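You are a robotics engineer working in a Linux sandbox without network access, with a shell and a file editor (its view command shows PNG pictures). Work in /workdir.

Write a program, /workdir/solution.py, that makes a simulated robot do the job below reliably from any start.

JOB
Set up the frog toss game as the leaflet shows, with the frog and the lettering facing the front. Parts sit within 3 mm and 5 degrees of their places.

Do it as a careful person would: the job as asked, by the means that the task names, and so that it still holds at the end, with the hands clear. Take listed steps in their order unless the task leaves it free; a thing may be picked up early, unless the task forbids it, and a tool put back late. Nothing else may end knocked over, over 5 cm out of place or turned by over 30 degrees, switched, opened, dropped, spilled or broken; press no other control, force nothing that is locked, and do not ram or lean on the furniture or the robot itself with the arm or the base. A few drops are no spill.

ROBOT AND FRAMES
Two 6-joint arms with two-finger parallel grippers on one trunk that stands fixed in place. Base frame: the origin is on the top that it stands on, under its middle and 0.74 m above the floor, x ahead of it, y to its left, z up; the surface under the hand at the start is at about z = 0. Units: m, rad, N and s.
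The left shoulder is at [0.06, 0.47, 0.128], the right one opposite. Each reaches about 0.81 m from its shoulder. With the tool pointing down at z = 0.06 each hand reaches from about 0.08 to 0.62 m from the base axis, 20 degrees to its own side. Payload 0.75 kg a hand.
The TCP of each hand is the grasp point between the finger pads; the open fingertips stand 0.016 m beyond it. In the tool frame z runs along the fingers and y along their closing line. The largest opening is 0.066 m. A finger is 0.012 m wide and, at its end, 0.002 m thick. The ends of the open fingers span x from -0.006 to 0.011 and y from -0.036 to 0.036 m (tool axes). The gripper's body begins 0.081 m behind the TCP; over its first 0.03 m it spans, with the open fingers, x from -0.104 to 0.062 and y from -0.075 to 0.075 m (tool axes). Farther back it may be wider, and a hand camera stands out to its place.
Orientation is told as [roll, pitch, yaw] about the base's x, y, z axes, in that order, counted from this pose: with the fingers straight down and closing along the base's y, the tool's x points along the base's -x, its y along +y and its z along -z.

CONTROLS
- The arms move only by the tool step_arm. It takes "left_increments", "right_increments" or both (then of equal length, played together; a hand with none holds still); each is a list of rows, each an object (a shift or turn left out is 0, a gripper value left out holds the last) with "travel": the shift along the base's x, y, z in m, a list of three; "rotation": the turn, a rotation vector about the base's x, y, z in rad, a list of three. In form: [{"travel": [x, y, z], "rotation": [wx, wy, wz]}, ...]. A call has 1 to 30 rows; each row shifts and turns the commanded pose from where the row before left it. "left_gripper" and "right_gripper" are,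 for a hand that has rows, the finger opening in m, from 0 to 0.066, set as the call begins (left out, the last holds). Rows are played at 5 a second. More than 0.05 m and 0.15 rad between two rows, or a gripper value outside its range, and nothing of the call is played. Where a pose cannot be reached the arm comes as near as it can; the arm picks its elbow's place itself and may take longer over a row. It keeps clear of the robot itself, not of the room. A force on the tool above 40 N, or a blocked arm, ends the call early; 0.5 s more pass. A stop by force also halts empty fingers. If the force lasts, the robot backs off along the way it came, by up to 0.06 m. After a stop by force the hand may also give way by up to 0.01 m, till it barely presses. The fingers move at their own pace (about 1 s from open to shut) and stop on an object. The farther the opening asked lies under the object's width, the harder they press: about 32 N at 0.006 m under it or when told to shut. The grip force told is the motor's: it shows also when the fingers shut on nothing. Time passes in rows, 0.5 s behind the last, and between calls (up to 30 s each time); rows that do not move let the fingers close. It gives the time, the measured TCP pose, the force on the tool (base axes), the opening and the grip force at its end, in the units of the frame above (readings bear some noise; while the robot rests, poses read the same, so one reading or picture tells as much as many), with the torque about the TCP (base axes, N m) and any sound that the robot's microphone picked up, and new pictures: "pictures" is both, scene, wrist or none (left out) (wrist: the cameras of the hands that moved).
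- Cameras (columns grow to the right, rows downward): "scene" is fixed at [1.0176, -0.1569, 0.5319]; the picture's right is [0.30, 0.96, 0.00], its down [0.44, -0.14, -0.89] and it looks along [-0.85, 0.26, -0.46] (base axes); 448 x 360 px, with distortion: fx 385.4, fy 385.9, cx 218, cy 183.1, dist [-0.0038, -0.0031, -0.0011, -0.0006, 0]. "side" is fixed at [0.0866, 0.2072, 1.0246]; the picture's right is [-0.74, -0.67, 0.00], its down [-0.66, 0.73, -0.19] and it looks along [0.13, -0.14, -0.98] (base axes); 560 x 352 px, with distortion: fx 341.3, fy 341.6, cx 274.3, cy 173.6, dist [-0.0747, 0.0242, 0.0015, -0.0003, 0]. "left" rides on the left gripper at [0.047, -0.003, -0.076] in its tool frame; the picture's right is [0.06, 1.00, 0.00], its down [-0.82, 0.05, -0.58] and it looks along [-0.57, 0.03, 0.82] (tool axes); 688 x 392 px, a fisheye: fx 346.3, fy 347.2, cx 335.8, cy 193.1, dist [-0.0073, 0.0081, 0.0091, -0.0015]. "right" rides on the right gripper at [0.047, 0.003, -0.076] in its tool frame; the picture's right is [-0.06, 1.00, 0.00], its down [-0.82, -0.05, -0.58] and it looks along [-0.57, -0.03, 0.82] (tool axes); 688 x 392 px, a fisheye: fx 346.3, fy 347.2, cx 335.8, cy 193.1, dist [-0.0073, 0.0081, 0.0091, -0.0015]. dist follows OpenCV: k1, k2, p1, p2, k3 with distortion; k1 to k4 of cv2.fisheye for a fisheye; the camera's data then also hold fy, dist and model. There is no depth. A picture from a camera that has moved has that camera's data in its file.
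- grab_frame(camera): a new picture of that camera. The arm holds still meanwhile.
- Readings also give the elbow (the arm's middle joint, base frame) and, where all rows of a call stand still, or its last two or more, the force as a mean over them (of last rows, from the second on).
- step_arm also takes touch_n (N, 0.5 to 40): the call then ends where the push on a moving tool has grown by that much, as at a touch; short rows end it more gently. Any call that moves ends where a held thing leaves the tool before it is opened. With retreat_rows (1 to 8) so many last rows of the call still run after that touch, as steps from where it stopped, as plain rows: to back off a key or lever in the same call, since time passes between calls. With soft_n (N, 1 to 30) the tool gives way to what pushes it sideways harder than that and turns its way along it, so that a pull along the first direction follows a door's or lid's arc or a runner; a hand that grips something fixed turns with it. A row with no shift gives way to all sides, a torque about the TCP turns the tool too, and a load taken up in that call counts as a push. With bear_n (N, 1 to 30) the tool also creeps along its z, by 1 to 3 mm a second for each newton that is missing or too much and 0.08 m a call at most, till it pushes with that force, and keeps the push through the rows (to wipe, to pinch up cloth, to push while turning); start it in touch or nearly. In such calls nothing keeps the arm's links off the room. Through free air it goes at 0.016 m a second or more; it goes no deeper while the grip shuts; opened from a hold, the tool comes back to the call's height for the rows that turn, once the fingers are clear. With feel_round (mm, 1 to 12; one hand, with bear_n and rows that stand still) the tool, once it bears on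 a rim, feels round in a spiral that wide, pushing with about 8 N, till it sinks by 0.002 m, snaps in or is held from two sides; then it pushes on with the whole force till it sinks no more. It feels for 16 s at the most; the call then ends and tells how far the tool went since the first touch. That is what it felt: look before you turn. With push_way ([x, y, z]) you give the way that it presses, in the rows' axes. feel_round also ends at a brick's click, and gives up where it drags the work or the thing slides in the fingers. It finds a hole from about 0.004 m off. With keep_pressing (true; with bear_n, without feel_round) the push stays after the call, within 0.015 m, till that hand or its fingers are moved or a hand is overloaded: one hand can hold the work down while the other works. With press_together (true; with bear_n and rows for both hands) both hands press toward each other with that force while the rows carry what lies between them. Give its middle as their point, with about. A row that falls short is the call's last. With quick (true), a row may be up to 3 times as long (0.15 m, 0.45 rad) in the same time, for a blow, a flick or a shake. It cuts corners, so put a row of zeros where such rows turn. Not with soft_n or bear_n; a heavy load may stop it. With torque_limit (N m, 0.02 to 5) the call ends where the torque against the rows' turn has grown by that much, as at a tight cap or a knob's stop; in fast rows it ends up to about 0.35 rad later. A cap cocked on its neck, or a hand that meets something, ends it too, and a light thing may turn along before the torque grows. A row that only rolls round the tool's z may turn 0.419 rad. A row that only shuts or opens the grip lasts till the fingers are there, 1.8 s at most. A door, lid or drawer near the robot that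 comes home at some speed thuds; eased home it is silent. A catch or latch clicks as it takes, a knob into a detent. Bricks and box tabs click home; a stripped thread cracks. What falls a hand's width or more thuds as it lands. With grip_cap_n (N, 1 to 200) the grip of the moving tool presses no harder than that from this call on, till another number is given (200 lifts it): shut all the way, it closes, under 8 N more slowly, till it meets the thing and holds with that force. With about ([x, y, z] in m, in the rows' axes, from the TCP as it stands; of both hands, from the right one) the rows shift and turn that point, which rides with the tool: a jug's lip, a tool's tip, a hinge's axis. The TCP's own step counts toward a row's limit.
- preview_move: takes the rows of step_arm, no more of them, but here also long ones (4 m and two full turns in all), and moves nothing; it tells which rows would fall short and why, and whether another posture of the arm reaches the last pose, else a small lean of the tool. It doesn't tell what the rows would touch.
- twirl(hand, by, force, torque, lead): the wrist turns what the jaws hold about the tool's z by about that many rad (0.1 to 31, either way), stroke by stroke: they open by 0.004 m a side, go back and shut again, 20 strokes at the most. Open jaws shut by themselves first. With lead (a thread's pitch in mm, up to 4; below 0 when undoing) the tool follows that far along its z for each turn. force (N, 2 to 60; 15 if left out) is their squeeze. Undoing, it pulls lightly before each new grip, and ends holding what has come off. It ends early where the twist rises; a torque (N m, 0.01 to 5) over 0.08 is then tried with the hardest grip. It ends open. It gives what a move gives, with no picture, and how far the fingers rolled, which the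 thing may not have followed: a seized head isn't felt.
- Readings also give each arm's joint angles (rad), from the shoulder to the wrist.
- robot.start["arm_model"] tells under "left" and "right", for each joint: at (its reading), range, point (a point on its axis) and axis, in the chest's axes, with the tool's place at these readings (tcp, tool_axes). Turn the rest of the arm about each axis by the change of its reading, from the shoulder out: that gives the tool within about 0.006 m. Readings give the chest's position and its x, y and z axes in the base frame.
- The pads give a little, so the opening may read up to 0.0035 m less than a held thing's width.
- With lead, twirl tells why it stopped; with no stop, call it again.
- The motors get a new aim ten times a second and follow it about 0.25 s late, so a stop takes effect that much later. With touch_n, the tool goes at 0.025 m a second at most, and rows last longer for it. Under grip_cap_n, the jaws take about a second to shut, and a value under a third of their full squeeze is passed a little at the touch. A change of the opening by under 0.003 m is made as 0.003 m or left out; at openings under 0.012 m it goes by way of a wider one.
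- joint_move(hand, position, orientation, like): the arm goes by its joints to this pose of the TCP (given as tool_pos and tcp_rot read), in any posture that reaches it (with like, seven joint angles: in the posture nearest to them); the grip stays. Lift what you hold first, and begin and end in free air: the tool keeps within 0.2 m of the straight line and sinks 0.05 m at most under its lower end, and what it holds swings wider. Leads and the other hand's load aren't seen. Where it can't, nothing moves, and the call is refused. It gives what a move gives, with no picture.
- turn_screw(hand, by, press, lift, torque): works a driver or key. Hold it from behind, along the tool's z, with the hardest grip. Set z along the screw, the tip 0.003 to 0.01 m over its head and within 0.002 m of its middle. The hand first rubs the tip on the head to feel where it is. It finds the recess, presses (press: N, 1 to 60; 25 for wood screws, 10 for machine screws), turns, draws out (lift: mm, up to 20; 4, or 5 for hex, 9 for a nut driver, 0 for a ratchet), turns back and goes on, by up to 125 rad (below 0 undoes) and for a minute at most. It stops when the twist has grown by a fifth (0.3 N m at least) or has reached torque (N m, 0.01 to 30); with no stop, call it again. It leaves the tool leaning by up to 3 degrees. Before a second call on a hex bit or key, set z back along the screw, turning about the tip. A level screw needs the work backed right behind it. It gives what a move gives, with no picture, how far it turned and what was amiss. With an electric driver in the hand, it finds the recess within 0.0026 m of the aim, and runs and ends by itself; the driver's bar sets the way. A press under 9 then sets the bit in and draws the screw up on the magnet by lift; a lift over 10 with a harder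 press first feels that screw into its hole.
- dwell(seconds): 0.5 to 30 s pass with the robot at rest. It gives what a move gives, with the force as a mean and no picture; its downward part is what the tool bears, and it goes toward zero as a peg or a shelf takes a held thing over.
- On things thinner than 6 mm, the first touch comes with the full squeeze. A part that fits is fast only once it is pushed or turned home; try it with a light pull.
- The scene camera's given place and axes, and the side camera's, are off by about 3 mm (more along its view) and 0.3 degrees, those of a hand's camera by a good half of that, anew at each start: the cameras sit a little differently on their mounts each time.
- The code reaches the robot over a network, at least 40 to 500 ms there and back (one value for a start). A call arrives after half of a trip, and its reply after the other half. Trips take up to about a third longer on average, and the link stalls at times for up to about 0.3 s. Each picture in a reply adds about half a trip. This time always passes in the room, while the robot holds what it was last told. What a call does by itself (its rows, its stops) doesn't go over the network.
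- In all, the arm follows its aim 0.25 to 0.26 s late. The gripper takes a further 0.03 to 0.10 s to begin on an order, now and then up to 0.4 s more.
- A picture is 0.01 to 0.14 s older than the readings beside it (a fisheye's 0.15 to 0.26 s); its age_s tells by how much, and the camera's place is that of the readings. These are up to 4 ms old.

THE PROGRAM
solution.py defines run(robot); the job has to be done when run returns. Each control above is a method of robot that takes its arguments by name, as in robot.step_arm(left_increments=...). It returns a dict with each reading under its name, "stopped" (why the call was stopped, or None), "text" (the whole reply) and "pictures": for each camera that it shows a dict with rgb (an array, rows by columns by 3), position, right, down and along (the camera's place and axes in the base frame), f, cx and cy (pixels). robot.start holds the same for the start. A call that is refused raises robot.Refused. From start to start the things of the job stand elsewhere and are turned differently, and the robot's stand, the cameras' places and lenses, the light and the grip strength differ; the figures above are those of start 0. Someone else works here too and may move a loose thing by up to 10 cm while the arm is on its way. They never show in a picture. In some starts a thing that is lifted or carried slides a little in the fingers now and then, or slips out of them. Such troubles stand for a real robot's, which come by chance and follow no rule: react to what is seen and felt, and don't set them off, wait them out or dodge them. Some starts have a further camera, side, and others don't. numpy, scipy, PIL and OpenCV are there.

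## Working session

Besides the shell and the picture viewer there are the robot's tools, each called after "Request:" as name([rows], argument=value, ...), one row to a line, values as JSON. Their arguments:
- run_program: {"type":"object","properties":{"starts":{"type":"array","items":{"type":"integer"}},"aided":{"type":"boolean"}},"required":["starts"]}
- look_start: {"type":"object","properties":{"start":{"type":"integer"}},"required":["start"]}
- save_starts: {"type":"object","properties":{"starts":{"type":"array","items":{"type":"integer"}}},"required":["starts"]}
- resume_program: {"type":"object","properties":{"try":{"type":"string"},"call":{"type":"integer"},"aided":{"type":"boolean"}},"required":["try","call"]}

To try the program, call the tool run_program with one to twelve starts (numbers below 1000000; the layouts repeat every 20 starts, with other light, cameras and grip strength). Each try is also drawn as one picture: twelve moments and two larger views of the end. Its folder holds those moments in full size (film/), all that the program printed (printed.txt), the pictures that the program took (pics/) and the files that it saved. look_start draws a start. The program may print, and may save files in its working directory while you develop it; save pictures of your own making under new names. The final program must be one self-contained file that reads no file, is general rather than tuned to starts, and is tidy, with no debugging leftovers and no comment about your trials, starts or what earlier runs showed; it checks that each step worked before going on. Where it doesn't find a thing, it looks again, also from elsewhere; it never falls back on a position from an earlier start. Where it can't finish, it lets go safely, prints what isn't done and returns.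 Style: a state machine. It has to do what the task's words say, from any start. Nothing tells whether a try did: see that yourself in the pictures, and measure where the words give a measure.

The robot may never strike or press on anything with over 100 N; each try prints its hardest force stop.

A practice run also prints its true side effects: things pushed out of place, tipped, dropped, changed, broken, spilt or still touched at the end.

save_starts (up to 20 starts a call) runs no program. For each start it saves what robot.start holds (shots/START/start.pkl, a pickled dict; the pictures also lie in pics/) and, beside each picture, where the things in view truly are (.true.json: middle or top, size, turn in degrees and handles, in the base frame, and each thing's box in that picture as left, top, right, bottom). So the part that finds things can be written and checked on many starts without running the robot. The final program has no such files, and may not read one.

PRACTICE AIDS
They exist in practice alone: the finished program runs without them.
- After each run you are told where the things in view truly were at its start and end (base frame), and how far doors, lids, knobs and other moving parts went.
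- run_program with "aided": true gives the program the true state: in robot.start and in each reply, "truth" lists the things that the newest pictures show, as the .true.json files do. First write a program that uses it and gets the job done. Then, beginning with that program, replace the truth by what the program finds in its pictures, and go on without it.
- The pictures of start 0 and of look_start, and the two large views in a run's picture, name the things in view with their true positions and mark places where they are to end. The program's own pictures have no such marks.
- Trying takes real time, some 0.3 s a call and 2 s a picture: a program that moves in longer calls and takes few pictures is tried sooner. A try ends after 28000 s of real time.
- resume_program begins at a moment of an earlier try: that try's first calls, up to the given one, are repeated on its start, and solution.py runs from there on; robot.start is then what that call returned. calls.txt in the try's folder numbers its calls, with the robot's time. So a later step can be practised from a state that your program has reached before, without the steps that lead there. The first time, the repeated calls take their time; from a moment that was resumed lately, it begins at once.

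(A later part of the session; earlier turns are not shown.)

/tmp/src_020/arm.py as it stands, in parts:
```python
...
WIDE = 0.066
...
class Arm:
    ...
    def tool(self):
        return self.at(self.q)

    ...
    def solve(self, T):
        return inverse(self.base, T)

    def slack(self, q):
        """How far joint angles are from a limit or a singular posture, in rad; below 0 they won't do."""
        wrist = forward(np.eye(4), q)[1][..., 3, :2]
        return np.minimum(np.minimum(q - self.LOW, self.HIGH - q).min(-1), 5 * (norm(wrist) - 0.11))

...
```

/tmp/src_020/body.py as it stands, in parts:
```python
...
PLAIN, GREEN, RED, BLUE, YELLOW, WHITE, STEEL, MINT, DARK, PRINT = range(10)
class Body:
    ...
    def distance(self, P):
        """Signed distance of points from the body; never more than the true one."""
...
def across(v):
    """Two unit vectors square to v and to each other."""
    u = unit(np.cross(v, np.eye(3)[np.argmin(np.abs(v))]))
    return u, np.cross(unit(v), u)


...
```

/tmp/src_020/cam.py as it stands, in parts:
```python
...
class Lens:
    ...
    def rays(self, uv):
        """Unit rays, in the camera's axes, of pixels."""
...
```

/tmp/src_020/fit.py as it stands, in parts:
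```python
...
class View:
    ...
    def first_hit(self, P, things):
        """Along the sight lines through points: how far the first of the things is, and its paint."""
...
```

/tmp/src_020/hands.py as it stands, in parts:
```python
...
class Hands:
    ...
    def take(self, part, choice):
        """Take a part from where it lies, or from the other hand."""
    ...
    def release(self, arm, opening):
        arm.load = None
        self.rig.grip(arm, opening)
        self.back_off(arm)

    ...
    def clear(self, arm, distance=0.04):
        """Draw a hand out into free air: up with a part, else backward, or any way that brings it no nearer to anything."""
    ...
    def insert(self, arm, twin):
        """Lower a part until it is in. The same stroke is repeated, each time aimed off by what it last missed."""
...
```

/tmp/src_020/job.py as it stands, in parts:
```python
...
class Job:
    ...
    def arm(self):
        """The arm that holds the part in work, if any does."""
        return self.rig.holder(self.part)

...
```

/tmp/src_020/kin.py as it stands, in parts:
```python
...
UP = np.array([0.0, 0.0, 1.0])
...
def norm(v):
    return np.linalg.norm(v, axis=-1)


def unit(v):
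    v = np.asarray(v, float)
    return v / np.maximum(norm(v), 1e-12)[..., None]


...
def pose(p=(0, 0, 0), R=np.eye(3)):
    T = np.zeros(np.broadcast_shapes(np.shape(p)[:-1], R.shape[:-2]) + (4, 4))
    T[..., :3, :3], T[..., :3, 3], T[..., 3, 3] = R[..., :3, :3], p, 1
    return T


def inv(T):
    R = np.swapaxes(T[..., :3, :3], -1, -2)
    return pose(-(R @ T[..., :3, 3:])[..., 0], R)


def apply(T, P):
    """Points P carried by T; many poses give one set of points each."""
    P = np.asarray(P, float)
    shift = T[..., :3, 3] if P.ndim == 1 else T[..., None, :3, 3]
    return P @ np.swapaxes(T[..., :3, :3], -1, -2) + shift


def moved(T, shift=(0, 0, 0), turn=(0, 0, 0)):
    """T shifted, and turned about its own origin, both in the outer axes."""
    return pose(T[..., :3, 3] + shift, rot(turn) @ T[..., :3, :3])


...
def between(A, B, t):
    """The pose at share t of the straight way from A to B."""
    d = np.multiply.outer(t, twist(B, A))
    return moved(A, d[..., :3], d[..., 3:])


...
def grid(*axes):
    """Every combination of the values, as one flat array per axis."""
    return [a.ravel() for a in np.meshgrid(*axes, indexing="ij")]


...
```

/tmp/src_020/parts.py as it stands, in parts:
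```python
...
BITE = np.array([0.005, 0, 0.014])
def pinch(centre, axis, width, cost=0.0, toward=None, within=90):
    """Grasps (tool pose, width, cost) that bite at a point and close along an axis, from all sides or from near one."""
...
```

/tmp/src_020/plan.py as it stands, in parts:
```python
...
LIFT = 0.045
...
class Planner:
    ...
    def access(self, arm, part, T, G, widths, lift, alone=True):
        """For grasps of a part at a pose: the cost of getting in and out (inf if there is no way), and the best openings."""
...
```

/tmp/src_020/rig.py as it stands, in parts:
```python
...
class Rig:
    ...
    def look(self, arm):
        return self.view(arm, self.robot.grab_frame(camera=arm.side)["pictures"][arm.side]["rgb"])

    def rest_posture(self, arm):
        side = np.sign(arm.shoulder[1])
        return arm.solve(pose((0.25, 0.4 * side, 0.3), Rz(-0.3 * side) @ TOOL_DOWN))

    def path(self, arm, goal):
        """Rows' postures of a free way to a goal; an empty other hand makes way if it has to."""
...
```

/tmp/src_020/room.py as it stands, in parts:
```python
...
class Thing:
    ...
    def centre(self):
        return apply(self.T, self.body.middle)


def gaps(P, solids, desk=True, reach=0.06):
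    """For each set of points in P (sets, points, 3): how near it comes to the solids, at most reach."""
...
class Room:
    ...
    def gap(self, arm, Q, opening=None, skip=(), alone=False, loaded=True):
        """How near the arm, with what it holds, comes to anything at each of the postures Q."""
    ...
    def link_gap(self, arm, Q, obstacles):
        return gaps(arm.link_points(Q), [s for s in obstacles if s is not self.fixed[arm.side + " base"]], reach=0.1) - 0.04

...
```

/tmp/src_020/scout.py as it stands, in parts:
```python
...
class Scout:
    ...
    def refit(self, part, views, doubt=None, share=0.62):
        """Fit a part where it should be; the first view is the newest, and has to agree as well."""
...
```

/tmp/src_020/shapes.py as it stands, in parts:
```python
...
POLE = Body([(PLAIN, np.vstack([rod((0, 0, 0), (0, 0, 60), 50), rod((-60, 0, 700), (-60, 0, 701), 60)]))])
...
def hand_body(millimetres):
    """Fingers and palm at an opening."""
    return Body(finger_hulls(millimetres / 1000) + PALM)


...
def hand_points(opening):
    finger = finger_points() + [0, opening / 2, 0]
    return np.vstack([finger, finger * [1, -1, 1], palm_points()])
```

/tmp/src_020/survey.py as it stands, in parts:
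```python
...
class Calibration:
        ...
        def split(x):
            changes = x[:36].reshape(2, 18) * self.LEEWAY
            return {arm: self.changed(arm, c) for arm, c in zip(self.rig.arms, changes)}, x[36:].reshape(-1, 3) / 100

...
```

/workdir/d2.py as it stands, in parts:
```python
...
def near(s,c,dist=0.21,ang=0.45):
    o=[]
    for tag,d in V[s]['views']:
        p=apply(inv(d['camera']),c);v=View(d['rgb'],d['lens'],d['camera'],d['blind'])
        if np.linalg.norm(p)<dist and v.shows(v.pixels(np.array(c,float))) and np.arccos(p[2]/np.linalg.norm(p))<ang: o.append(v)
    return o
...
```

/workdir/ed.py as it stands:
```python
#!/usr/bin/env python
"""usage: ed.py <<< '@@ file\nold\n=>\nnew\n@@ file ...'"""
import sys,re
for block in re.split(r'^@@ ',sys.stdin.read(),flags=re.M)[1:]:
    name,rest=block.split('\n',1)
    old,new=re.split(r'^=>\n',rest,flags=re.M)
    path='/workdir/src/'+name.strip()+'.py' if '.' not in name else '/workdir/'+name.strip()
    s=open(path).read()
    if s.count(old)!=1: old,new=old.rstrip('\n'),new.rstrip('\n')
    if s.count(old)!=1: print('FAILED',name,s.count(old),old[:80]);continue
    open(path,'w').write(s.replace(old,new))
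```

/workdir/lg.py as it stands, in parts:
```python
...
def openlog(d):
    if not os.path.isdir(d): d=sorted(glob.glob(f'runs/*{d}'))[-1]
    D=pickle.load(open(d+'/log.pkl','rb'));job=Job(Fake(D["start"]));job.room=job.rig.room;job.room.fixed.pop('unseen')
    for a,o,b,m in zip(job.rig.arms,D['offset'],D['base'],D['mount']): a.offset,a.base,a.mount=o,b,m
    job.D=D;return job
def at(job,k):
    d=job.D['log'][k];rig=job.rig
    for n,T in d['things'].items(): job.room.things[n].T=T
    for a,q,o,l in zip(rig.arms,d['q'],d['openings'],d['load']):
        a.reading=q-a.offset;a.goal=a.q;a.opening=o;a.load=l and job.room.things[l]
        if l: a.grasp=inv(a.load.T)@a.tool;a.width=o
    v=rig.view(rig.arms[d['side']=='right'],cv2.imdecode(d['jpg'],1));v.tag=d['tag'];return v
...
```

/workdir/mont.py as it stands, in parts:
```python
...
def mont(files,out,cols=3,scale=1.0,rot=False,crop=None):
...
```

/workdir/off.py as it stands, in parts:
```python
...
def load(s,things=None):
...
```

View /workdir/v/a.png

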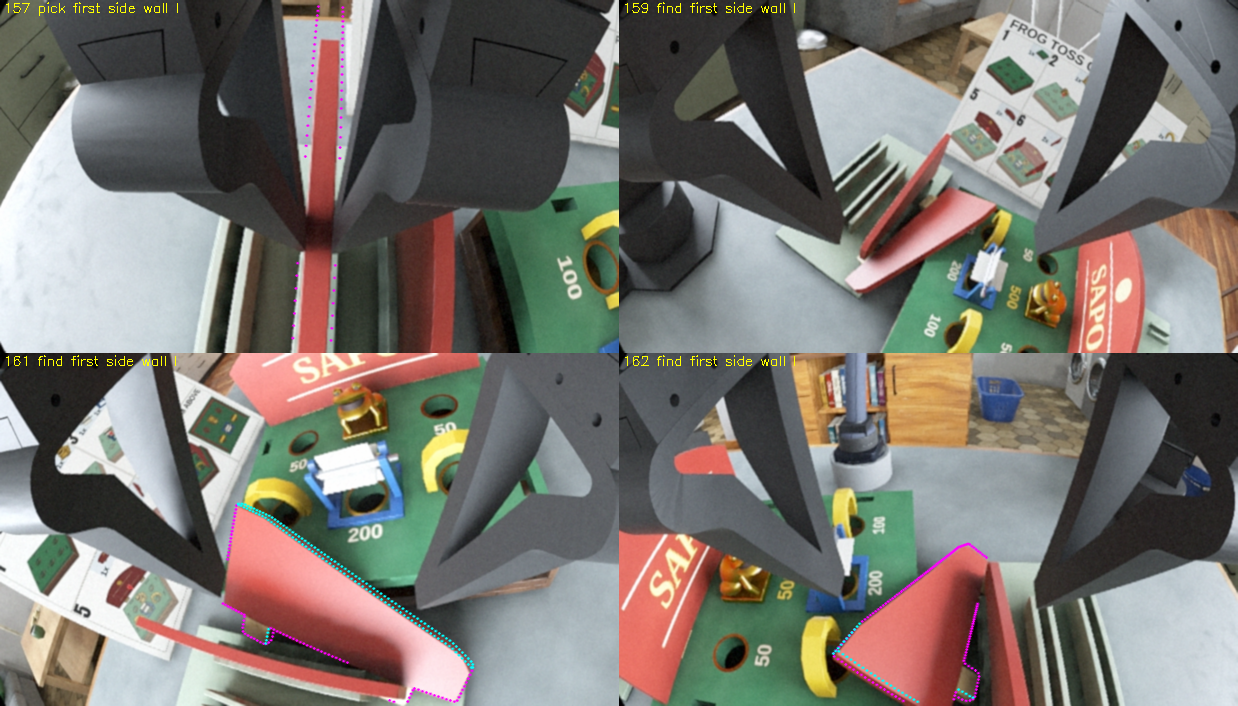

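```bash
cd /workdir && grep -n "p13[8-9]\|p14[0-9]" runs/021_start111/notes.txt | cut -c1-220 | head -50; python lg.py 021_start111 0.9 2 0 142 143 144 145
```

```text
233: 779 c306 p139 refit first side wall 0.934 [ 68 101] [ 76 105] [-0.5 0.8 -0.1 3.6 2.5 1.6]
234: 779 c306 p139 STATE pick first side wall
235: 779 c306 p139 choice left 0.009 0.029 5.25 [12.0 0.0 42.8] [-0.3 0.0 -1.0]
236: 786 c308 p140 refit first side wall 0.95 [ 81  66 102] [ 81  76 105] [0.4 0.4 -0.7 0.9 1.1 -0.2]
237: 792 c312 p140 closed first side wall 0.009 0.0083 [-0.7 -0.4 -0.2 -3.6 0.6 -2.7]
238: 795 c314 p141 refit first side wall 0.875 [42] [48] [-0.3 0.0 0.1 -0.6 5.2 0.7]
239: 795 c314 p141 STATE carry first side wall
240: 795 c314 p141 placing inf
241: 795 c314 p141 STATE offer first side wall
242: 809 c316 p141 STATE find first side wall
243: 820 c318 p143 refit first side wall 0.933 [152 111] [163 119] [-0.1 -0.7 1.0 4.6 8.9 3.6]
244: 820 c318 p143 placing inf
245: 820 c318 p143 STATE pick first side wall
246: 820 c318 p143 choice right 0.009 0.029 2.51 [-13.0 0.0 35.5] [0.7 0.0 -0.7]
247: 831 c321 p144 refit first side wall 0.899 [ 68 152 110] [ 84 164 119] [0.6 -0.3 -2.3 5.4 -2.8 0.4]
248: 842 c330 p144 closed first side wall 0.009 0.0083 [-0.5 -0.4 -0.6 -4.7 5.7 -3.1]
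249: 845 c333 p145 refit first side wall 1 [14] [14] [0.1 -0.1 0.0 -5.5 -6.7 -2.8]
250: 851 c334 p145 REPLY stopped in row 21 (right hand): the force on the tool passed its limit at 40 N (the readings are from after the stop); the commanded pose is now the measured one 
251: 851 c334 p145 TROUBLE stopped in row 21 (right hand): the force on the tool passed its limit at 40 N (the readings are from after the stop); the commanded pose is now the measured one
252: 851 c334 p145 STATE recover first side wall
253: 854 c335 p145 REPLY stopped in row 8 (right hand): the force on the tool passed its limit at 40 N (the readings are from after the stop); the commanded pose is now the measured one 
254: 854 c335 p145 TROUBLE stopped in row 8 (right hand): the force on the tool passed its limit at 40 N (the readings are from after the stop); the commanded pose is now the measured one
255: 854 c335 p145 STATE recover first side wall
256: 858 c337 p145 STATE offer first side wall
257: 858 c337 p145 TROUBLE no free way for the right hand
258: 858 c337 p145 STATE recover first side wall
259: 866 c338 p145 TROUBLE the right hand can't move straight there
260: 866 c338 p145 STATE recover first side wall
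261: 868 c339 p145 STATE offer first side wall
262: 875 c340 p145 TROUBLE left hand out of reach, approached as far as the arm can: row 14 (row 14: joint 5 at its end (1 is at the shoulder); short by 0.009 m and 0.035 rad)
263: 875 c340 p145 STATE recover first side wall
264: 875 c340 p145 STATE set_down first side wall
265: 887 c345 p145 STATE find first side wall
266: 902 c349 p147 refit first side wall 0.972 [113 167] [116 172] [-0.9 -2.2 -2.7 -7.0 -4.6 -0.6]
267: 902 c349 p147 STATE pick first side wall
268: 902 c349 p147 choice right 0.009 0.029 1.33 [12.0 0.0 42.8] [0.0 0.0 -1.0]
269: 908 c350 p148 refit first side wall 0.973 [ 83 112 168] [ 83 116 174] [0.6 0.2 -1.5 -0.1 -0.2 0.6]
270: 914 c355 p148 closed first side wall 0.009 0.0083 [0.1 -0.1 -0.1 -4.5 -0.6 2.7]
271: 917 c357 p149 refit first side wall 0.966 [56] [58] [-0.1 0.2 -0.1 -3.4 -1.0 -1.3]
272: 917 c357 p149 STATE carry first side wall
273: 917 c357 p149 placing 0.611
274: 923 c358 p149 STATE insert first side wall
```

View /workdir/v/a.png

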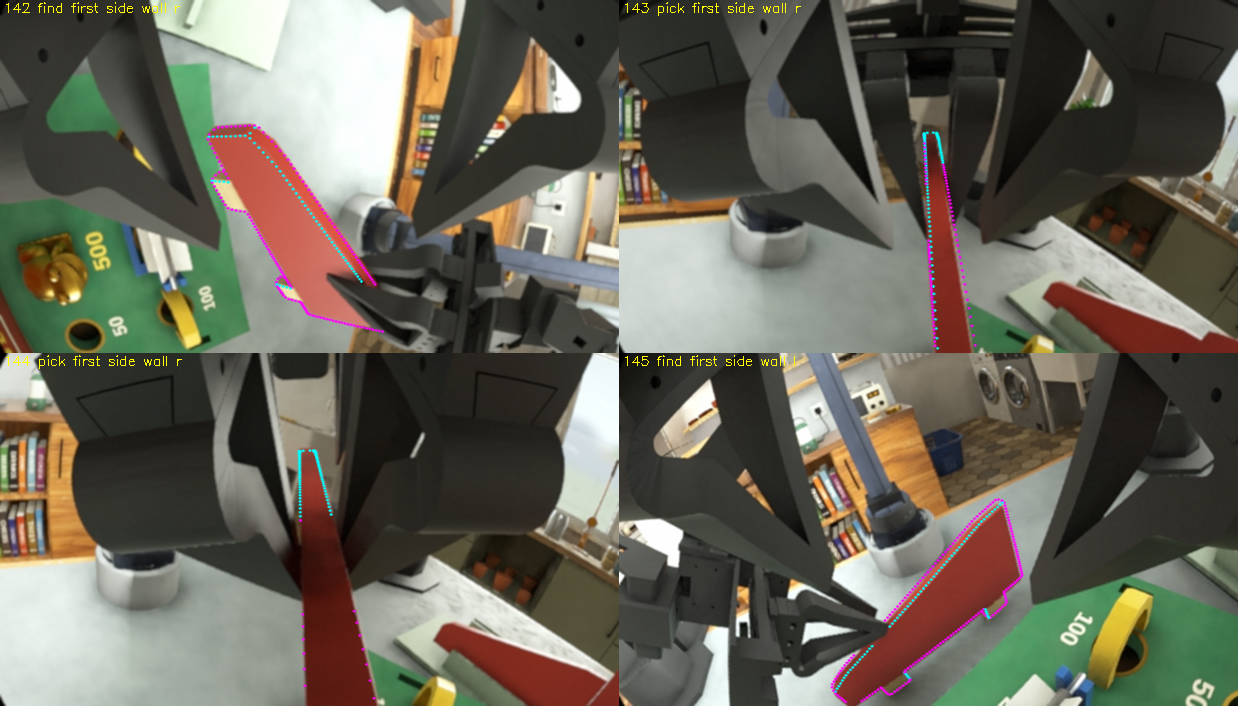

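```bash
cd /workdir && cat off.py | head -40; cat > /tmp/a.py <<'E'
import sys;sys.path.insert(0,'/workdir')
from lg import *
job=openlog('021_start111');v=at(job,144);rig=job.rig;L,R=rig.arms
print(L.load,R.load and R.load.name,'gap',job.room.gap(R,R.q),L.opening,R.opening)
def line(arm,T,pace):
    s=arm.at(arm.goal);print('line',(T[:3,3]-s[:3,3]).round(3))
    Q=arm.solve(between(s,T,np.linspace(0,1,23)));print((1000*job.room.gap(arm,Q)).round(0))
    P=apply(L.tool,hand_points(L.opening))
    print([round(1000*gaps(P[None],[(hand_body(8),t),(arm.load.body,t@inv(arm.grasp))],False)[0]) for t in arm.at(Q)])
    print('slack',arm.slack(Q).round(2))
rig.line=line
job.hands.clear(R,R.load.body.radius)
print(L.tool.round(2),R.tool.round(2))
E
OMP_NUM_THREADS=1 python /tmp/a.py
```

```text
from mt import *
class Fake:
    Refused=Exception
    def __init__(s,start): s.start=start
def run_dir(s):
    return sorted(d for d in glob.glob(f'runs/0*_start{s}') if int(d[5:8])>=12 and int(d[5:8])<=16 and os.path.exists(d+'/log.pkl'))[-1]
def set_arms(rig,D,d):
    for a,q,o in zip(rig.arms,d['q'],D['offset']): a.reading=q-o;a.goal=a.q
    arm=rig.arms[d['side']=='right'];arm.reading=d['reading'];arm.goal=arm.q
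    return arm
def view_of(rig,D,d):
    return rig.view(set_arms(rig,D,d),d['rgb'])
def load(s,things=None):
    D=pickle.load(open(run_dir(s)+'/log.pkl','rb'))
    rig=Rig(Fake(D['start']),things or [Thing('game table',TABLE)])
    f=f'v/cal_{run_dir(s)[5:]}.pkl'
    if not os.path.exists(f):
        cal=Calibration(rig)
        for a in rig.arms: a.find_mount([d['rgb'] for d in D['log'] if d['side']==a.side and d['tag']=='cal']);cal.mounts[a]=a.mount
        for d in D['log']:
            if d['tag']=='cal': cal.add(view_of(rig,D,d))
        pickle.dump(([(a.offset,a.base,a.mount) for a in rig.arms],cal.table.T,cal.solve(cal.sightings,cal.places)[0],len(cal.sightings),len(cal.places)),open(f,'wb'))
    M,T,*D['info']=pickle.load(open(f,'rb'))
    for a,m in zip(rig.arms,M): a.offset,a.base,a.mount=m;a._blinds={}
    rig.room.things['game table'].T=T
    t=D['log'][-1]['truth']['game table'][0];D['fix']=T@inv(flat(*t['centre'][:2],np.radians(t['yaw']),TOP))
    return D,rig
if __name__=='__main__':
    import sys
    for s in range(int(sys.argv[1]),int(sys.argv[2])):
        D,rig=load(s);T=rig.room.things['game table'].T;print(s,D['info'],(twist(T,inv(D['fix'])@T)*1e3).round(1),[(twist(a.base,a.drawn_base)*1e3).round(1) for a in rig.arms])
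None first side wall gap [0.01] 0.0214 0.0083
line [0.04 0.06 0.09]
[ 6.  2.  0.  4.  6.  8. 10. 14. 16. 17. 18. 18. 20. 25. 29. 30. 27. 25. 22. 20. 18. 23. 27.]
[5, 2, -1, -4, -2, 1, 3, 5, 8, 10, 12, 14, 16, 18, 20, 25, 29, 28, 25, 23, 20, 18, 18]
slack [0.77 0.78 0.79 0.81 0.82 0.84 0.85 0.84 0.83 0.82 0.8  0.79 0.77 0.74 0.7  0.67 0.63 0.59 0.55 0.51 0.47 0.42 0.37]
[[ 0.57 -0.62  0.55  0.2 ]
 [-0.7  -0.71 -0.07  0.01]
 [ 0.43 -0.34 -0.83  0.22]
 [ 0.    0.    0.    1.  ]] [[ 0.75 -0.62 -0.23  0.25]
 [-0.42 -0.71  0.57 -0.02]
 [-0.51 -0.33 -0.79  0.19]
 [ 0.    0.    0.    1.  ]]
```

```bash
cd /workdir && ./ed.py <<'E'
@@ room
        points = hand_points(arm.opening if opening is None else opening)
        if loaded and arm.load:
            points = np.vstack([points, apply(inv(arm.grasp), arm.load.points)])
        obstacles = self.obstacles(arm, skip, alone)
        return np.minimum(gaps(apply(arm.at(Q), points), obstacles), self.link_gap(arm, Q, obstacles))
=>
        opening, tools, other = arm.opening if opening is None else opening, arm.at(Q), self.other(arm)
        points, own = hand_points(opening), [(hand_body(round(1000 * opening)), np.eye(4))]
        if loaded and arm.load:
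            points = np.vstack([points, apply(inv(arm.grasp), arm.load.points)])
            own.append((arm.load.body, inv(arm.grasp)))
        obstacles = self.obstacles(arm, skip, alone)
        gap = np.minimum(gaps(apply(tools, points), obstacles), self.link_gap(arm, Q, obstacles))
        if alone:
            return gap
        # The other hand's fingertips are fine enough to pass between the points.
        tips = hand_points(other.opening)
        return np.minimum(gap, gaps(apply(inv(tools) @ other.tool, tips[tips[:, 2] > 0.014]), own, False))
@@ room
            Q = np.linspace(a, b, int(np.abs((b - a) * arm.LEVER).sum() / 0.02) + 2)
=>
            Q = np.linspace(a, b, int(np.abs((b - a) * arm.LEVER).sum() / np.clip(1.5 * end_gaps.min(), 0.008, 0.02)) + 2)
@@ hands
            Q = arm.solve(moved(np.array([start] * 5), np.outer(np.linspace(0.2, 1, 5) * distance, way)))
=>
            shifts = np.outer(np.arange(distance, 0, -0.003), way)
            Q = arm.solve(pose(shifts) @ start)
@@ hands
            self.release(giver, min(giver.width + 0.012, WIDE))
=>
            self.release(giver, min(giver.width + 0.012, WIDE))
            self.clear(giver, 0.03)
@@ job
        self.hands.take(part, choice)
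        self.misses = 0
        if not self.scout.refit(part, [self.rig.look(self.arm)], share=0.55):
            self.hands.clear(self.arm, part.body.radius)
            return self.offer
        return self.carry
=>
        handed_over = self.arm is not None
        self.hands.take(part, choice)
        self.misses = 0
        if self.scout.refit(part, [self.rig.look(self.arm)], share=0.55):
            return self.carry
        if not handed_over:
            self.hands.clear(self.arm, part.body.radius)
        return self.offer
E
OMP_NUM_THREADS=1 python /tmp/a.py | head -4; python -c "import mujoco" 2>&1 | tail -1; python -c "import numba" 2>&1 | tail -1; which gcc cc g++
cat > dropsim.py <<'E'
# rough rigid-body drops, to see which resting poses have no grasp
from lg import *
def contacts(part,T,solids,skin,rims):
    P=apply(T,skin);out=[]
    k=P[:,2]<0.0015
    if k.any(): out.append((P[k],np.tile(UP,(k.sum(),1)),P[k,2]))
    c=apply(T,part.body.middle)
    for body,S in solids:
        b=inv(S);lc=apply(b,c)
        if norm(lc-lc.clip(body.low,body.high))>part.body.radius+.002: continue
        L=apply(b,P);k=np.flatnonzero(np.all((L>body.low-.002)&(L<body.high+.002),1))
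        if not len(k): continue
        d=body.distance(L[k]);k,d=k[d<.0015],d[d<.0015]
        if not len(k): continue
        if len(k)>40: s=np.argsort(d)[:40];k,d=k[s],d[s]
        g=(body.distance((L[k][:,None]+1e-3*np.eye(3)).reshape(-1,3))-body.distance((L[k][:,None]-1e-3*np.eye(3)).reshape(-1,3))).reshape(-1,3)
        out.append((P[k],unit(g)@S[:3,:3].T,d))
    res=[]
    for P,N,d in out:
        keep=[np.argmin(d)]
        for _ in range(3):
            far=norm(P[:,None]-P[keep]).min(1)-5*(d-d.min())
            if far.max()>.004: keep.append(np.argmax(far))
        res+=[(P[k],N[k],d[k]) for k in keep]
    return res
def simulate(part,T,v,solids,mu=.6,steps=700,dt=.002):
    skin=part.body.skin(.004);c=part.weight_at;r=skin-c
    I=(np.sum(r*r)*np.eye(3)-r.T@r)/len(r);Ii=np.linalg.inv(I);u=np.r_[v,0,0,0.];C=T@pose(c);still=0
    for step in range(steps):
        u[2]-=9.81*dt;u[:3]*=min(1,.8/max(norm(u[:3]),1e-9))
        cs=contacts(part,C@pose(-c),solids,skin,None)
        if cs:
            W=np.zeros((6,6));W[:3,:3]=np.eye(3);W[3:,3:]=C[:3,:3]@Ii@C[:3,:3].T
            A=np.array([[n,*across(n if n@n>.5 else UP)] for p,n,d in cs]);rr=np.array([p for p,n,d in cs])-C[:3,3]
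            J=np.concatenate([A,np.cross(rr[:,None],A)],2);WJ=J@W;m=1/np.maximum(np.sum(WJ*J,2),1e-9)
            tgt=[-d/dt if d>0 else min(-.2*(d+.0002)/dt,.05) if d<-.0002 else 0 for p,n,d in cs];lam=np.zeros((len(cs),3))
            for it in range(6):
                for i in range(len(cs)):
                    n=max(0,lam[i,0]+m[i,0]*(tgt[i]-J[i,0]@u));u+=WJ[i,0]*(n-lam[i,0]);lam[i,0]=n
                    t=lam[i,1:]-.7*m[i,1:]*(J[i,1:]@u);s=np.hypot(*t)
                    if s>mu*n: t*=mu*n/s
                    u+=(t-lam[i,1:])@WJ[i,1:];lam[i,1:]=t
        C=moved(C,u[:3]*dt,u[3:]*dt)
        still=still+1 if norm(u[:3])+.05*norm(u[3:])<.008 else 0
        if still>25: break
    return C@pose(-c)
if __name__=='__main__':
    seed=int(sys.argv[1]);rnd=np.random.default_rng(seed);out=[]
    runs=sorted(glob.glob('runs/017_start*')+glob.glob('runs/018_start*')+glob.glob('runs/019_start*'))[seed%2::2]
    for run in runs:
        job=openlog(run);log=job.D['log']
        for part in job.parts:
            ks=[k for k,d in enumerate(log) if d['tag'].strip()=='pick '+part.name];ke=[k for k,d in enumerate(log) if d['tag'].strip()=='release '+part.name]
            if not ks or not ke: continue
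            end=log[ke[-1]]['things'][part.name];at(job,ks[0]);start=part.T
            solids=[(t.body,t.T) for t in job.room.things.values() if t is not part and t.T is not None]
            for n in range(5 if part.paint==RED else 3):
                for _ in range(50):
                    s=rnd.uniform(0,1);T=between(start,end,s);T=moved(T,np.r_[rnd.normal(size=2)*.03,rnd.uniform(.03,.12)],rnd.normal(size=3)*.2)
                    if gaps(apply(T,part.points)[None],solids)[0]>.004: break
                T=simulate(part,T,np.r_[unit((end-start)[:2,3])*rnd.uniform(0,.15),0],solids,rnd.uniform(.4,.9))
                out.append((run,ks[0],part.name,T,end))
        print(run,len(out),time.process_time(),flush=True)
        pickle.dump(out,open(f'v/drops{seed}.pkl','wb'))
E
export OMP_NUM_THREADS=1; (timeout 1500 python dropsim.py 0 > /tmp/d0.txt 2>&1 &) ; (timeout 1500 python dropsim.py 1 > /tmp/d1.txt 2>&1 &) ; sleep 120; cat /tmp/d0.txt /tmp/d1.txt
```

```text
None first side wall gap [0.01] 0.0214 0.0083
[[ 0.57 -0.62  0.55  0.2 ]
 [-0.7  -0.71 -0.07  0.01]
 [ 0.43 -0.34 -0.83  0.22]
ModuleNotFoundError: No module named 'numba'
runs/017_start0 30 12.661011841
runs/017_start10 60 24.412698504
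runs/017_start12 90 39.733087415
runs/017_start6 120 52.992394121
runs/018_start22 150 63.450308162
runs/018_start24 177 76.339681545
runs/019_start28 207 90.166888194
runs/019_start34 237 104.384143257
runs/019_start36 264 117.168116584
runs/017_start1 30 11.993862892
runs/017_start11 60 25.862069103
runs/017_start13 90 40.043395539
runs/017_start7 120 55.017862236
runs/018_start23 150 67.636046905
runs/018_start25 180 80.183424418
runs/019_start29 210 92.398891227
runs/019_start35 240 105.855251776which: no gcc in (/usr/local/sbin:/usr/local/bin:/usr/sbin:/usr/bin:/sbin:/bin)
which: no cc in (/usr/local/sbin:/usr/local/bin:/usr/sbin:/usr/bin:/sbin:/bin)
which: no g++ in (/usr/local/sbin:/usr/local/bin:/usr/sbin:/usr/bin:/sbin:/bin)
```

```bash
cd /workdir && sleep 25
cat > e5.py <<'E'
from lg import *
import collections
def cases(files=(0,1)):
    job=None
    for f in files:
        for i,(run,k,name,T,end) in enumerate(pickle.load(open(f'v/drops{f}.pkl','rb'))):
            if job is None or job.dir!=run: job=openlog(run);job.dir=run
            at(job,k);part=job.room.things[name];part.T=T;part.untouched=False;tb=job.table.T
            part.place=min(part.places,key=lambda p:norm((tb@p)[:3,3]-end[:3,3]))
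            for a in job.rig.arms: a.load=None;a.opening=WIDE;a.reading=job.rig.rest_posture(a)-a.offset;a.goal=a.q
            yield (f,i),job,part
def able(job,part):
    return sum(np.isfinite(job.planner.access(a,part,part.T,part.grasps,part.widths,LIFT*UP)[0]).sum() for a in job.rig.arms)
if __name__=='__main__':
    n=collections.Counter();bad=collections.defaultdict(list);few=collections.Counter()
    f=int(sys.argv[1])
    for key,job,part in cases([f]):
        kind=part.name.split()[-2]+part.name.split()[-1] if part.paint==RED else part.name.split()[-1]
        n[kind]+=1;a=able(job,part)
        if a==0: bad[kind].append(key[1])
        few[kind]+=0<a<4
    for k in n: print(k,n[k],'none',len(bad[k]),'few',few[k])
    pickle.dump(dict(bad),open(f'v/bad{f}.pkl','wb'))
E
export OMP_NUM_THREADS=1; python e5.py 0 > /tmp/e0.txt 2>&1 & python e5.py 1 > /tmp/e1.txt 2>&1; wait; cat /tmp/e0.txt /tmp/e1.txt
```

```text
frog 30 none 1 few 1
stand 30 none 0 few 0
wheel 30 none 0 few 0
hoop 54 none 1 few 1
backwall 50 none 3 few 0
sidewall 100 none 17 few 6
frog 30 none 5 few 1
stand 30 none 0 few 0
wheel 30 none 0 few 0
hoop 60 none 2 few 0
backwall 50 none 2 few 4
sidewall 100 none 12 few 6
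```

```bash
cd /workdir && cat > r1.py <<'E'
from e5 import *
COL={PLAIN:(120,90,60),GREEN:(40,140,70),RED:(200,50,50),BLUE:(50,90,220),YELLOW:(220,190,40),WHITE:(250,250,250),STEEL:(120,120,130),MINT:(170,210,170),DARK:(50,50,50),PRINT:(230,230,230)}
def render(job,part,n=200,extra=(),size=None):
    c=part.centre;eye=c+np.array([-.35,-.12,.9]);al=unit(c-eye);u=unit(np.cross(al,UP));w=np.cross(al,u);s=size or .05+part.body.radius
    b,a=grid(*[np.linspace(-s,s,n)]*2);rays=unit(c+a[:,None]*u+b[:,None]*w-eye)
    far=-eye[2]/rays[:,2];im=np.tile(np.array([150,150,160.]),(n*n,1))
    for body,T in [*job.room.solids().values(),*extra]:
        if body is POLE: continue
        d,p=body.first_hit(apply(inv(T),eye),rays@T[:3,:3]);k=d<far;far[k]=d[k]
        im[k]=np.array([COL[i] for i in range(10)])[p[k]] if T is not part.T else np.where((p[k]==part.paint)[:,None],(255,0,255),(255,160,255))
    P=(eye+far[:,None]*rays).reshape(n,n,3);N=unit(np.cross(np.gradient(P,axis=0),np.gradient(P,axis=1)))
    return np.uint8(im.reshape(n,n,3)*(.35+.65*np.abs(N@unit([-.3,.4,1])))[...,None])
if __name__=='__main__':
    want=[(f,i) for f in (0,1) for k,v in pickle.load(open(f'v/bad{f}.pkl','rb')).items() for i in v if k in sys.argv[1:]];ims=[]
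    for key,job,part in cases():
        if key in want:
            im=render(job,part);cv2.putText(im,'%d:%d %.2f %.2f'%(*key,*part.centre[:2]),(2,12),0,.4,(0,255,255),1);ims.append(im)
    mont(ims,'v/a.png',cols=8)
E
OMP_NUM_THREADS=1 python r1.py frog hoop backwall sidewall
```

```text
(no output)
```

View /workdir/v/a.png

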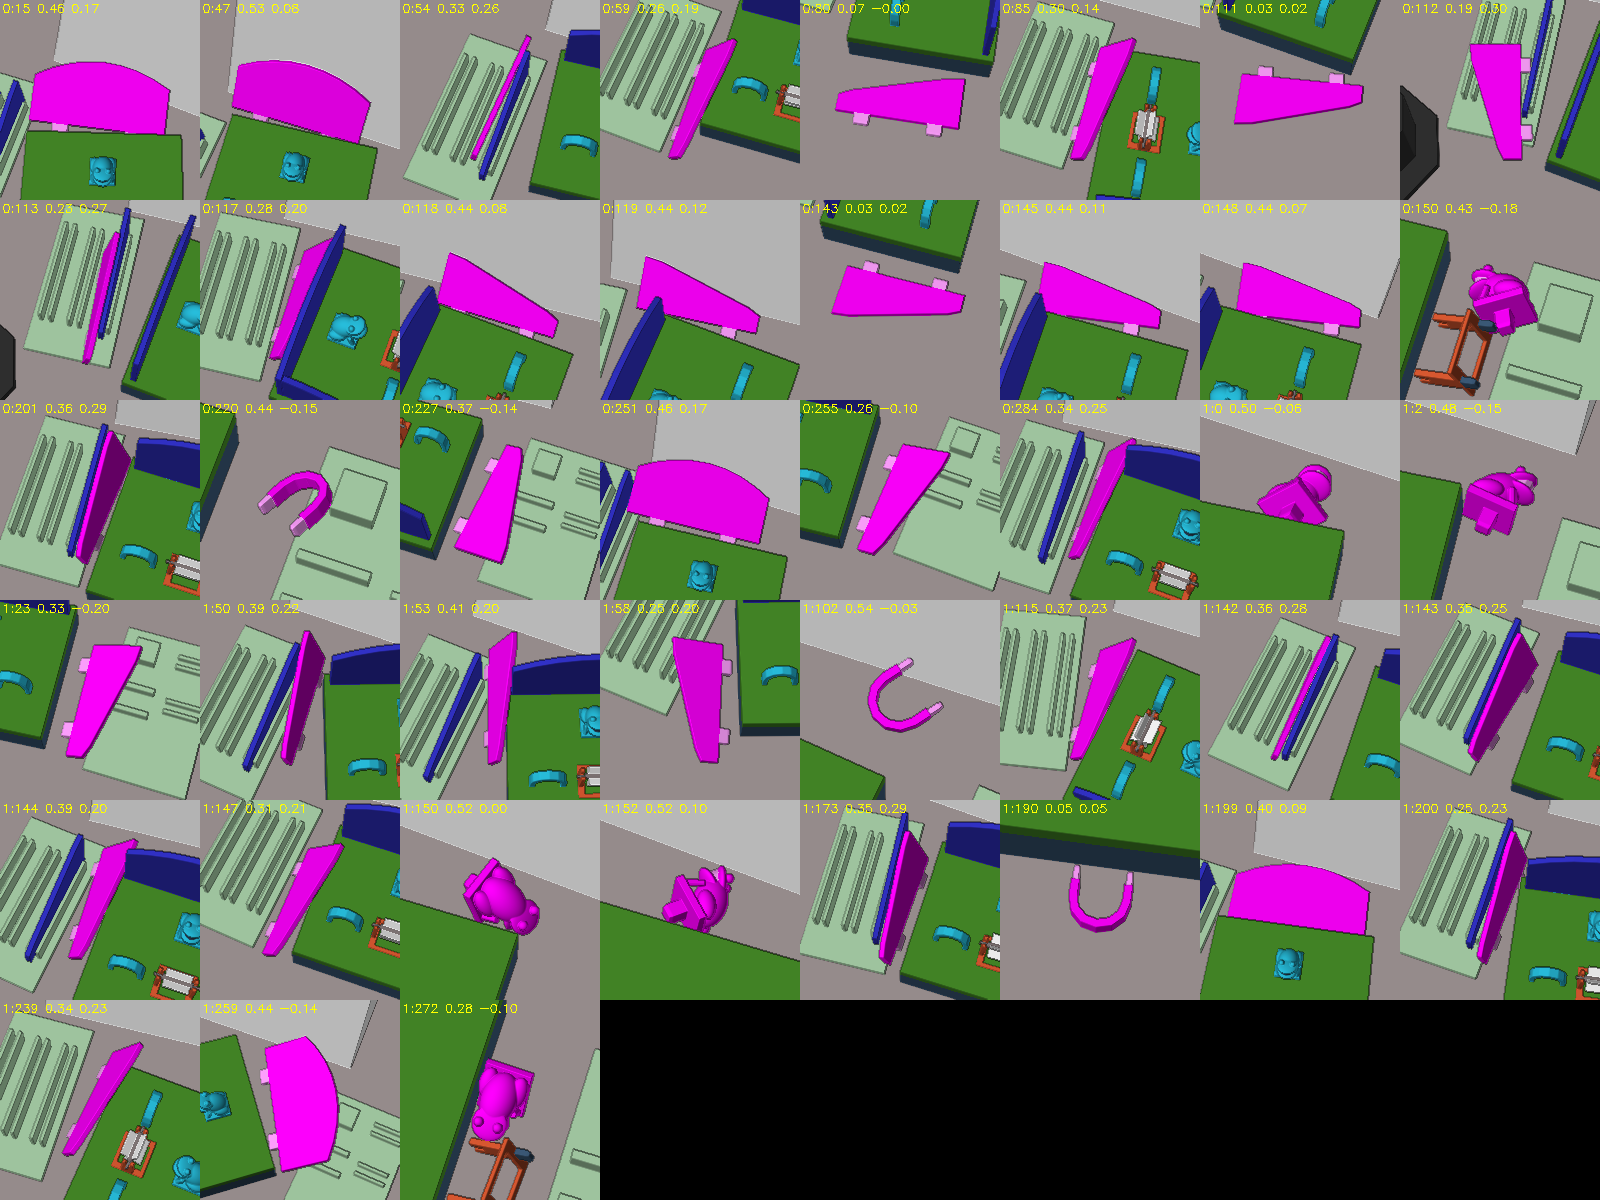

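```bash
cd /workdir && ./ed.py <<'E'
@@ parts
class Part(Thing):
=>
def makeshift_grasps(body, random, count=240):
    """Grasps at random spots where a body has two faces that are nearly opposite."""
    step, bites = 0.003, []
    a, b = np.meshgrid(*[np.arange(-body.radius, body.radius, step)] * 2)
    for axis in unit(np.vstack([np.repeat(np.eye(3), 12, 0) + 0.2 * random.normal(size=(36, 3)), np.eye(3), random.normal(size=(40, 3))])):
        P = body.middle + np.c_[a.ravel(), b.ravel()] @ across(axis)
        eyes = body.middle + 5 * axis, body.middle - 5 * axis
        out = [(norm(P - eye) - np.minimum(body.first_hit(eye, unit(P - eye))[0], 9)).reshape(a.shape) for eye in eyes]
        slope = np.max([cv2.morphologyEx(face, cv2.MORPH_GRADIENT, np.eye(3, dtype=np.uint8)[::way]) for face in out for way in (1, -1)], axis=0)
        slope, (near, far) = slope.ravel() / (2.83 * step), (face.ravel() for face in out)
        able = np.flatnonzero((slope < 0.4) & (near + far > 0.001) & (near + far < WIDE - 0.008))
        for k in random.permutation(able)[:12]:
            bites.append((1000 * (P[k] + axis * (near[k] - far[k]) / 2), axis, round(1000 * (near[k] + far[k]) / np.hypot(1, slope[k])), 3 + 4 * slope[k]))
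    return [grasp for k in random.permutation(len(bites))[:count] for grasp in pinch(*bites[k])]


class Part(Thing):
@@ plan
    def comfort(self, part, choice):
=>
    def improvise(self, part):
        """Add makeshift grasps to those of a part that lies awkwardly."""
        G, widths, costs = (np.array(column) for column in zip(*makeshift_grasps(part.body, self.room.random)))
        total = costs + np.min([self.access(arm, part, part.T, G, widths, LIFT * UP)[0] for arm in self.room.arms], axis=0)
        best = np.argsort(total)[:min(12, np.isfinite(total).sum())]
        part.grasps, part.widths, part.costs = np.r_[part.grasps, G[best]], np.r_[part.widths, widths[best]], np.r_[part.costs, costs[best]]

    def comfort(self, part, choice):
E
cat > e6.py <<'E'
from e5 import *
f=int(sys.argv[1]);want=[i for k,v in pickle.load(open(f'v/bad{f}.pkl','rb')).items() for i in v]
for key,job,part in cases([f]):
    if key[1] in want:
        keep=part.grasps,part.widths,part.costs;t=time.process_time();n=len(part.grasps)
        for tries in range(1,4):
            job.planner.improvise(part)
            if len(part.grasps)>n: break
        c=np.min([job.planner.access(a,part,part.T,part.grasps,part.widths,LIFT*UP)[0] for a in job.rig.arms],0)+part.costs;k=c.argmin()
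        print(key,part.name.split()[-2:],tries,len(part.grasps)-n,'%.1f/%.1f'%(c[k],part.costs[k]),(1000*apply(part.grasps[k],BITE)).round().astype(int).tolist(),round(1000*part.widths[k]),'%.0fs'%(time.process_time()-t))
        part.grasps,part.widths,part.costs=keep
E
export OMP_NUM_THREADS=1; python e6.py 0 > /tmp/e0.txt 2>&1 & python e6.py 1 > /tmp/e1.txt 2>&1; wait; cat /tmp/e0.txt /tmp/e1.txt | tr -d "'"
```

```text
(0, 15) [back, wall] 1 9 5.6/3.9 [-109, 0, 77] 9 1s
(0, 47) [back, wall] 1 12 7.0/3.8 [-116, 0, 21] 9 1s
(0, 54) [side, wall] 1 12 6.3/4.2 [89, 0, 5] 9 2s
(0, 59) [side, wall] 1 12 4.7/3.0 [-59, 0, 12] 9 4s
(0, 80) [side, wall] 1 4 8.6/4.3 [-86, -1, 19] 36 1s
(0, 85) [side, wall] 1 12 4.5/3.5 [16, 0, 63] 9 2s
(0, 111) [side, wall] 1 3 9.1/4.5 [-92, -1, 17] 33 1s
(0, 112) [side, wall] 1 12 5.2/4.5 [-98, 0, 20] 9 2s
(0, 113) [side, wall] 1 12 5.0/3.8 [18, 0, 63] 9 3s
(0, 117) [side, wall] 3 0 inf/0.0 [-38, 0, 28] 9 3s
(0, 118) [side, wall] 3 0 inf/0.0 [-38, 0, 28] 9 2s
(0, 119) [side, wall] 3 2 7.1/4.0 [95, 0, 4] 9 2s
(0, 143) [side, wall] 3 0 inf/0.0 [-38, 0, 28] 9 2s
(0, 145) [side, wall] 1 5 8.6/4.0 [-86, 1, 18] 36 1s
(0, 148) [side, wall] 3 0 inf/0.0 [-38, 0, 28] 9 3s
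(0, 150) [frog] 1 12 5.2/4.5 [7, 2, 22] 44 4s
(0, 201) [side, wall] 3 0 inf/0.0 [-38, 0, 28] 9 3s
(0, 220) [second, hoop] 1 12 4.3/3.3 [-3, -4, 39] 8 4s
(0, 227) [side, wall] 1 12 4.9/3.5 [94, 0, 78] 9 1s
(0, 251) [back, wall] 1 12 4.2/3.4 [-113, 0, 84] 9 1s
(0, 255) [side, wall] 1 2 7.7/4.2 [-66, 0, 32] 9 1s
(0, 284) [side, wall] 1 8 5.6/3.8 [37, 0, 66] 9 1s
(1, 0) [frog] 1 12 5.8/3.8 [0, -7, 31] 28 1s
(1, 2) [frog] 1 12 4.6/3.8 [2, -9, 22] 48 5s
(1, 23) [side, wall] 1 12 5.2/4.1 [14, 0, 61] 9 2s
(1, 50) [side, wall] 1 12 5.0/3.0 [91, 0, 72] 9 4s
(1, 53) [side, wall] 1 12 5.2/3.5 [55, 0, 66] 9 1s
(1, 58) [side, wall] 1 12 5.6/4.4 [-17, 0, 54] 9 2s
(1, 102) [second, hoop] 1 12 4.3/3.4 [-8, 2, 38] 8 1s
(1, 115) [side, wall] 1 12 5.2/3.4 [74, 0, 80] 9 2s
(1, 142) [side, wall] 1 10 8.2/4.0 [-100, 0, 7] 9 2s
(1, 143) [side, wall] 1 12 6.9/4.5 [-98, 0, 20] 9 1s
(1, 144) [side, wall] 1 4 6.2/4.0 [84, 0, 76] 9 1s
(1, 147) [side, wall] 1 12 6.0/4.0 [78, 0, 74] 9 2s
(1, 150) [frog] 1 12 6.3/4.3 [-1, 14, 7] 40 1s
(1, 152) [frog] 1 12 5.7/4.0 [0, -22, 40] 24 1s
(1, 173) [side, wall] 1 12 7.1/4.3 [-101, 0, 10] 9 2s
(1, 190) [first, hoop] 2 1 6.5/4.4 [21, -3, 27] 8 2s
(1, 199) [back, wall] 3 0 inf/0.0 [-50, 0, 100] 9 2s
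(1, 200) [side, wall] 1 12 6.4/3.6 [-95, 0, 11] 9 2s
(1, 239) [side, wall] 1 12 4.8/3.0 [91, 0, 72] 9 2s
(1, 259) [back, wall] 1 12 5.0/4.1 [2, 0, 120] 9 2s
(1, 272) [frog] 1 12 5.2/4.5 [7, 2, 22] 44 4s
```

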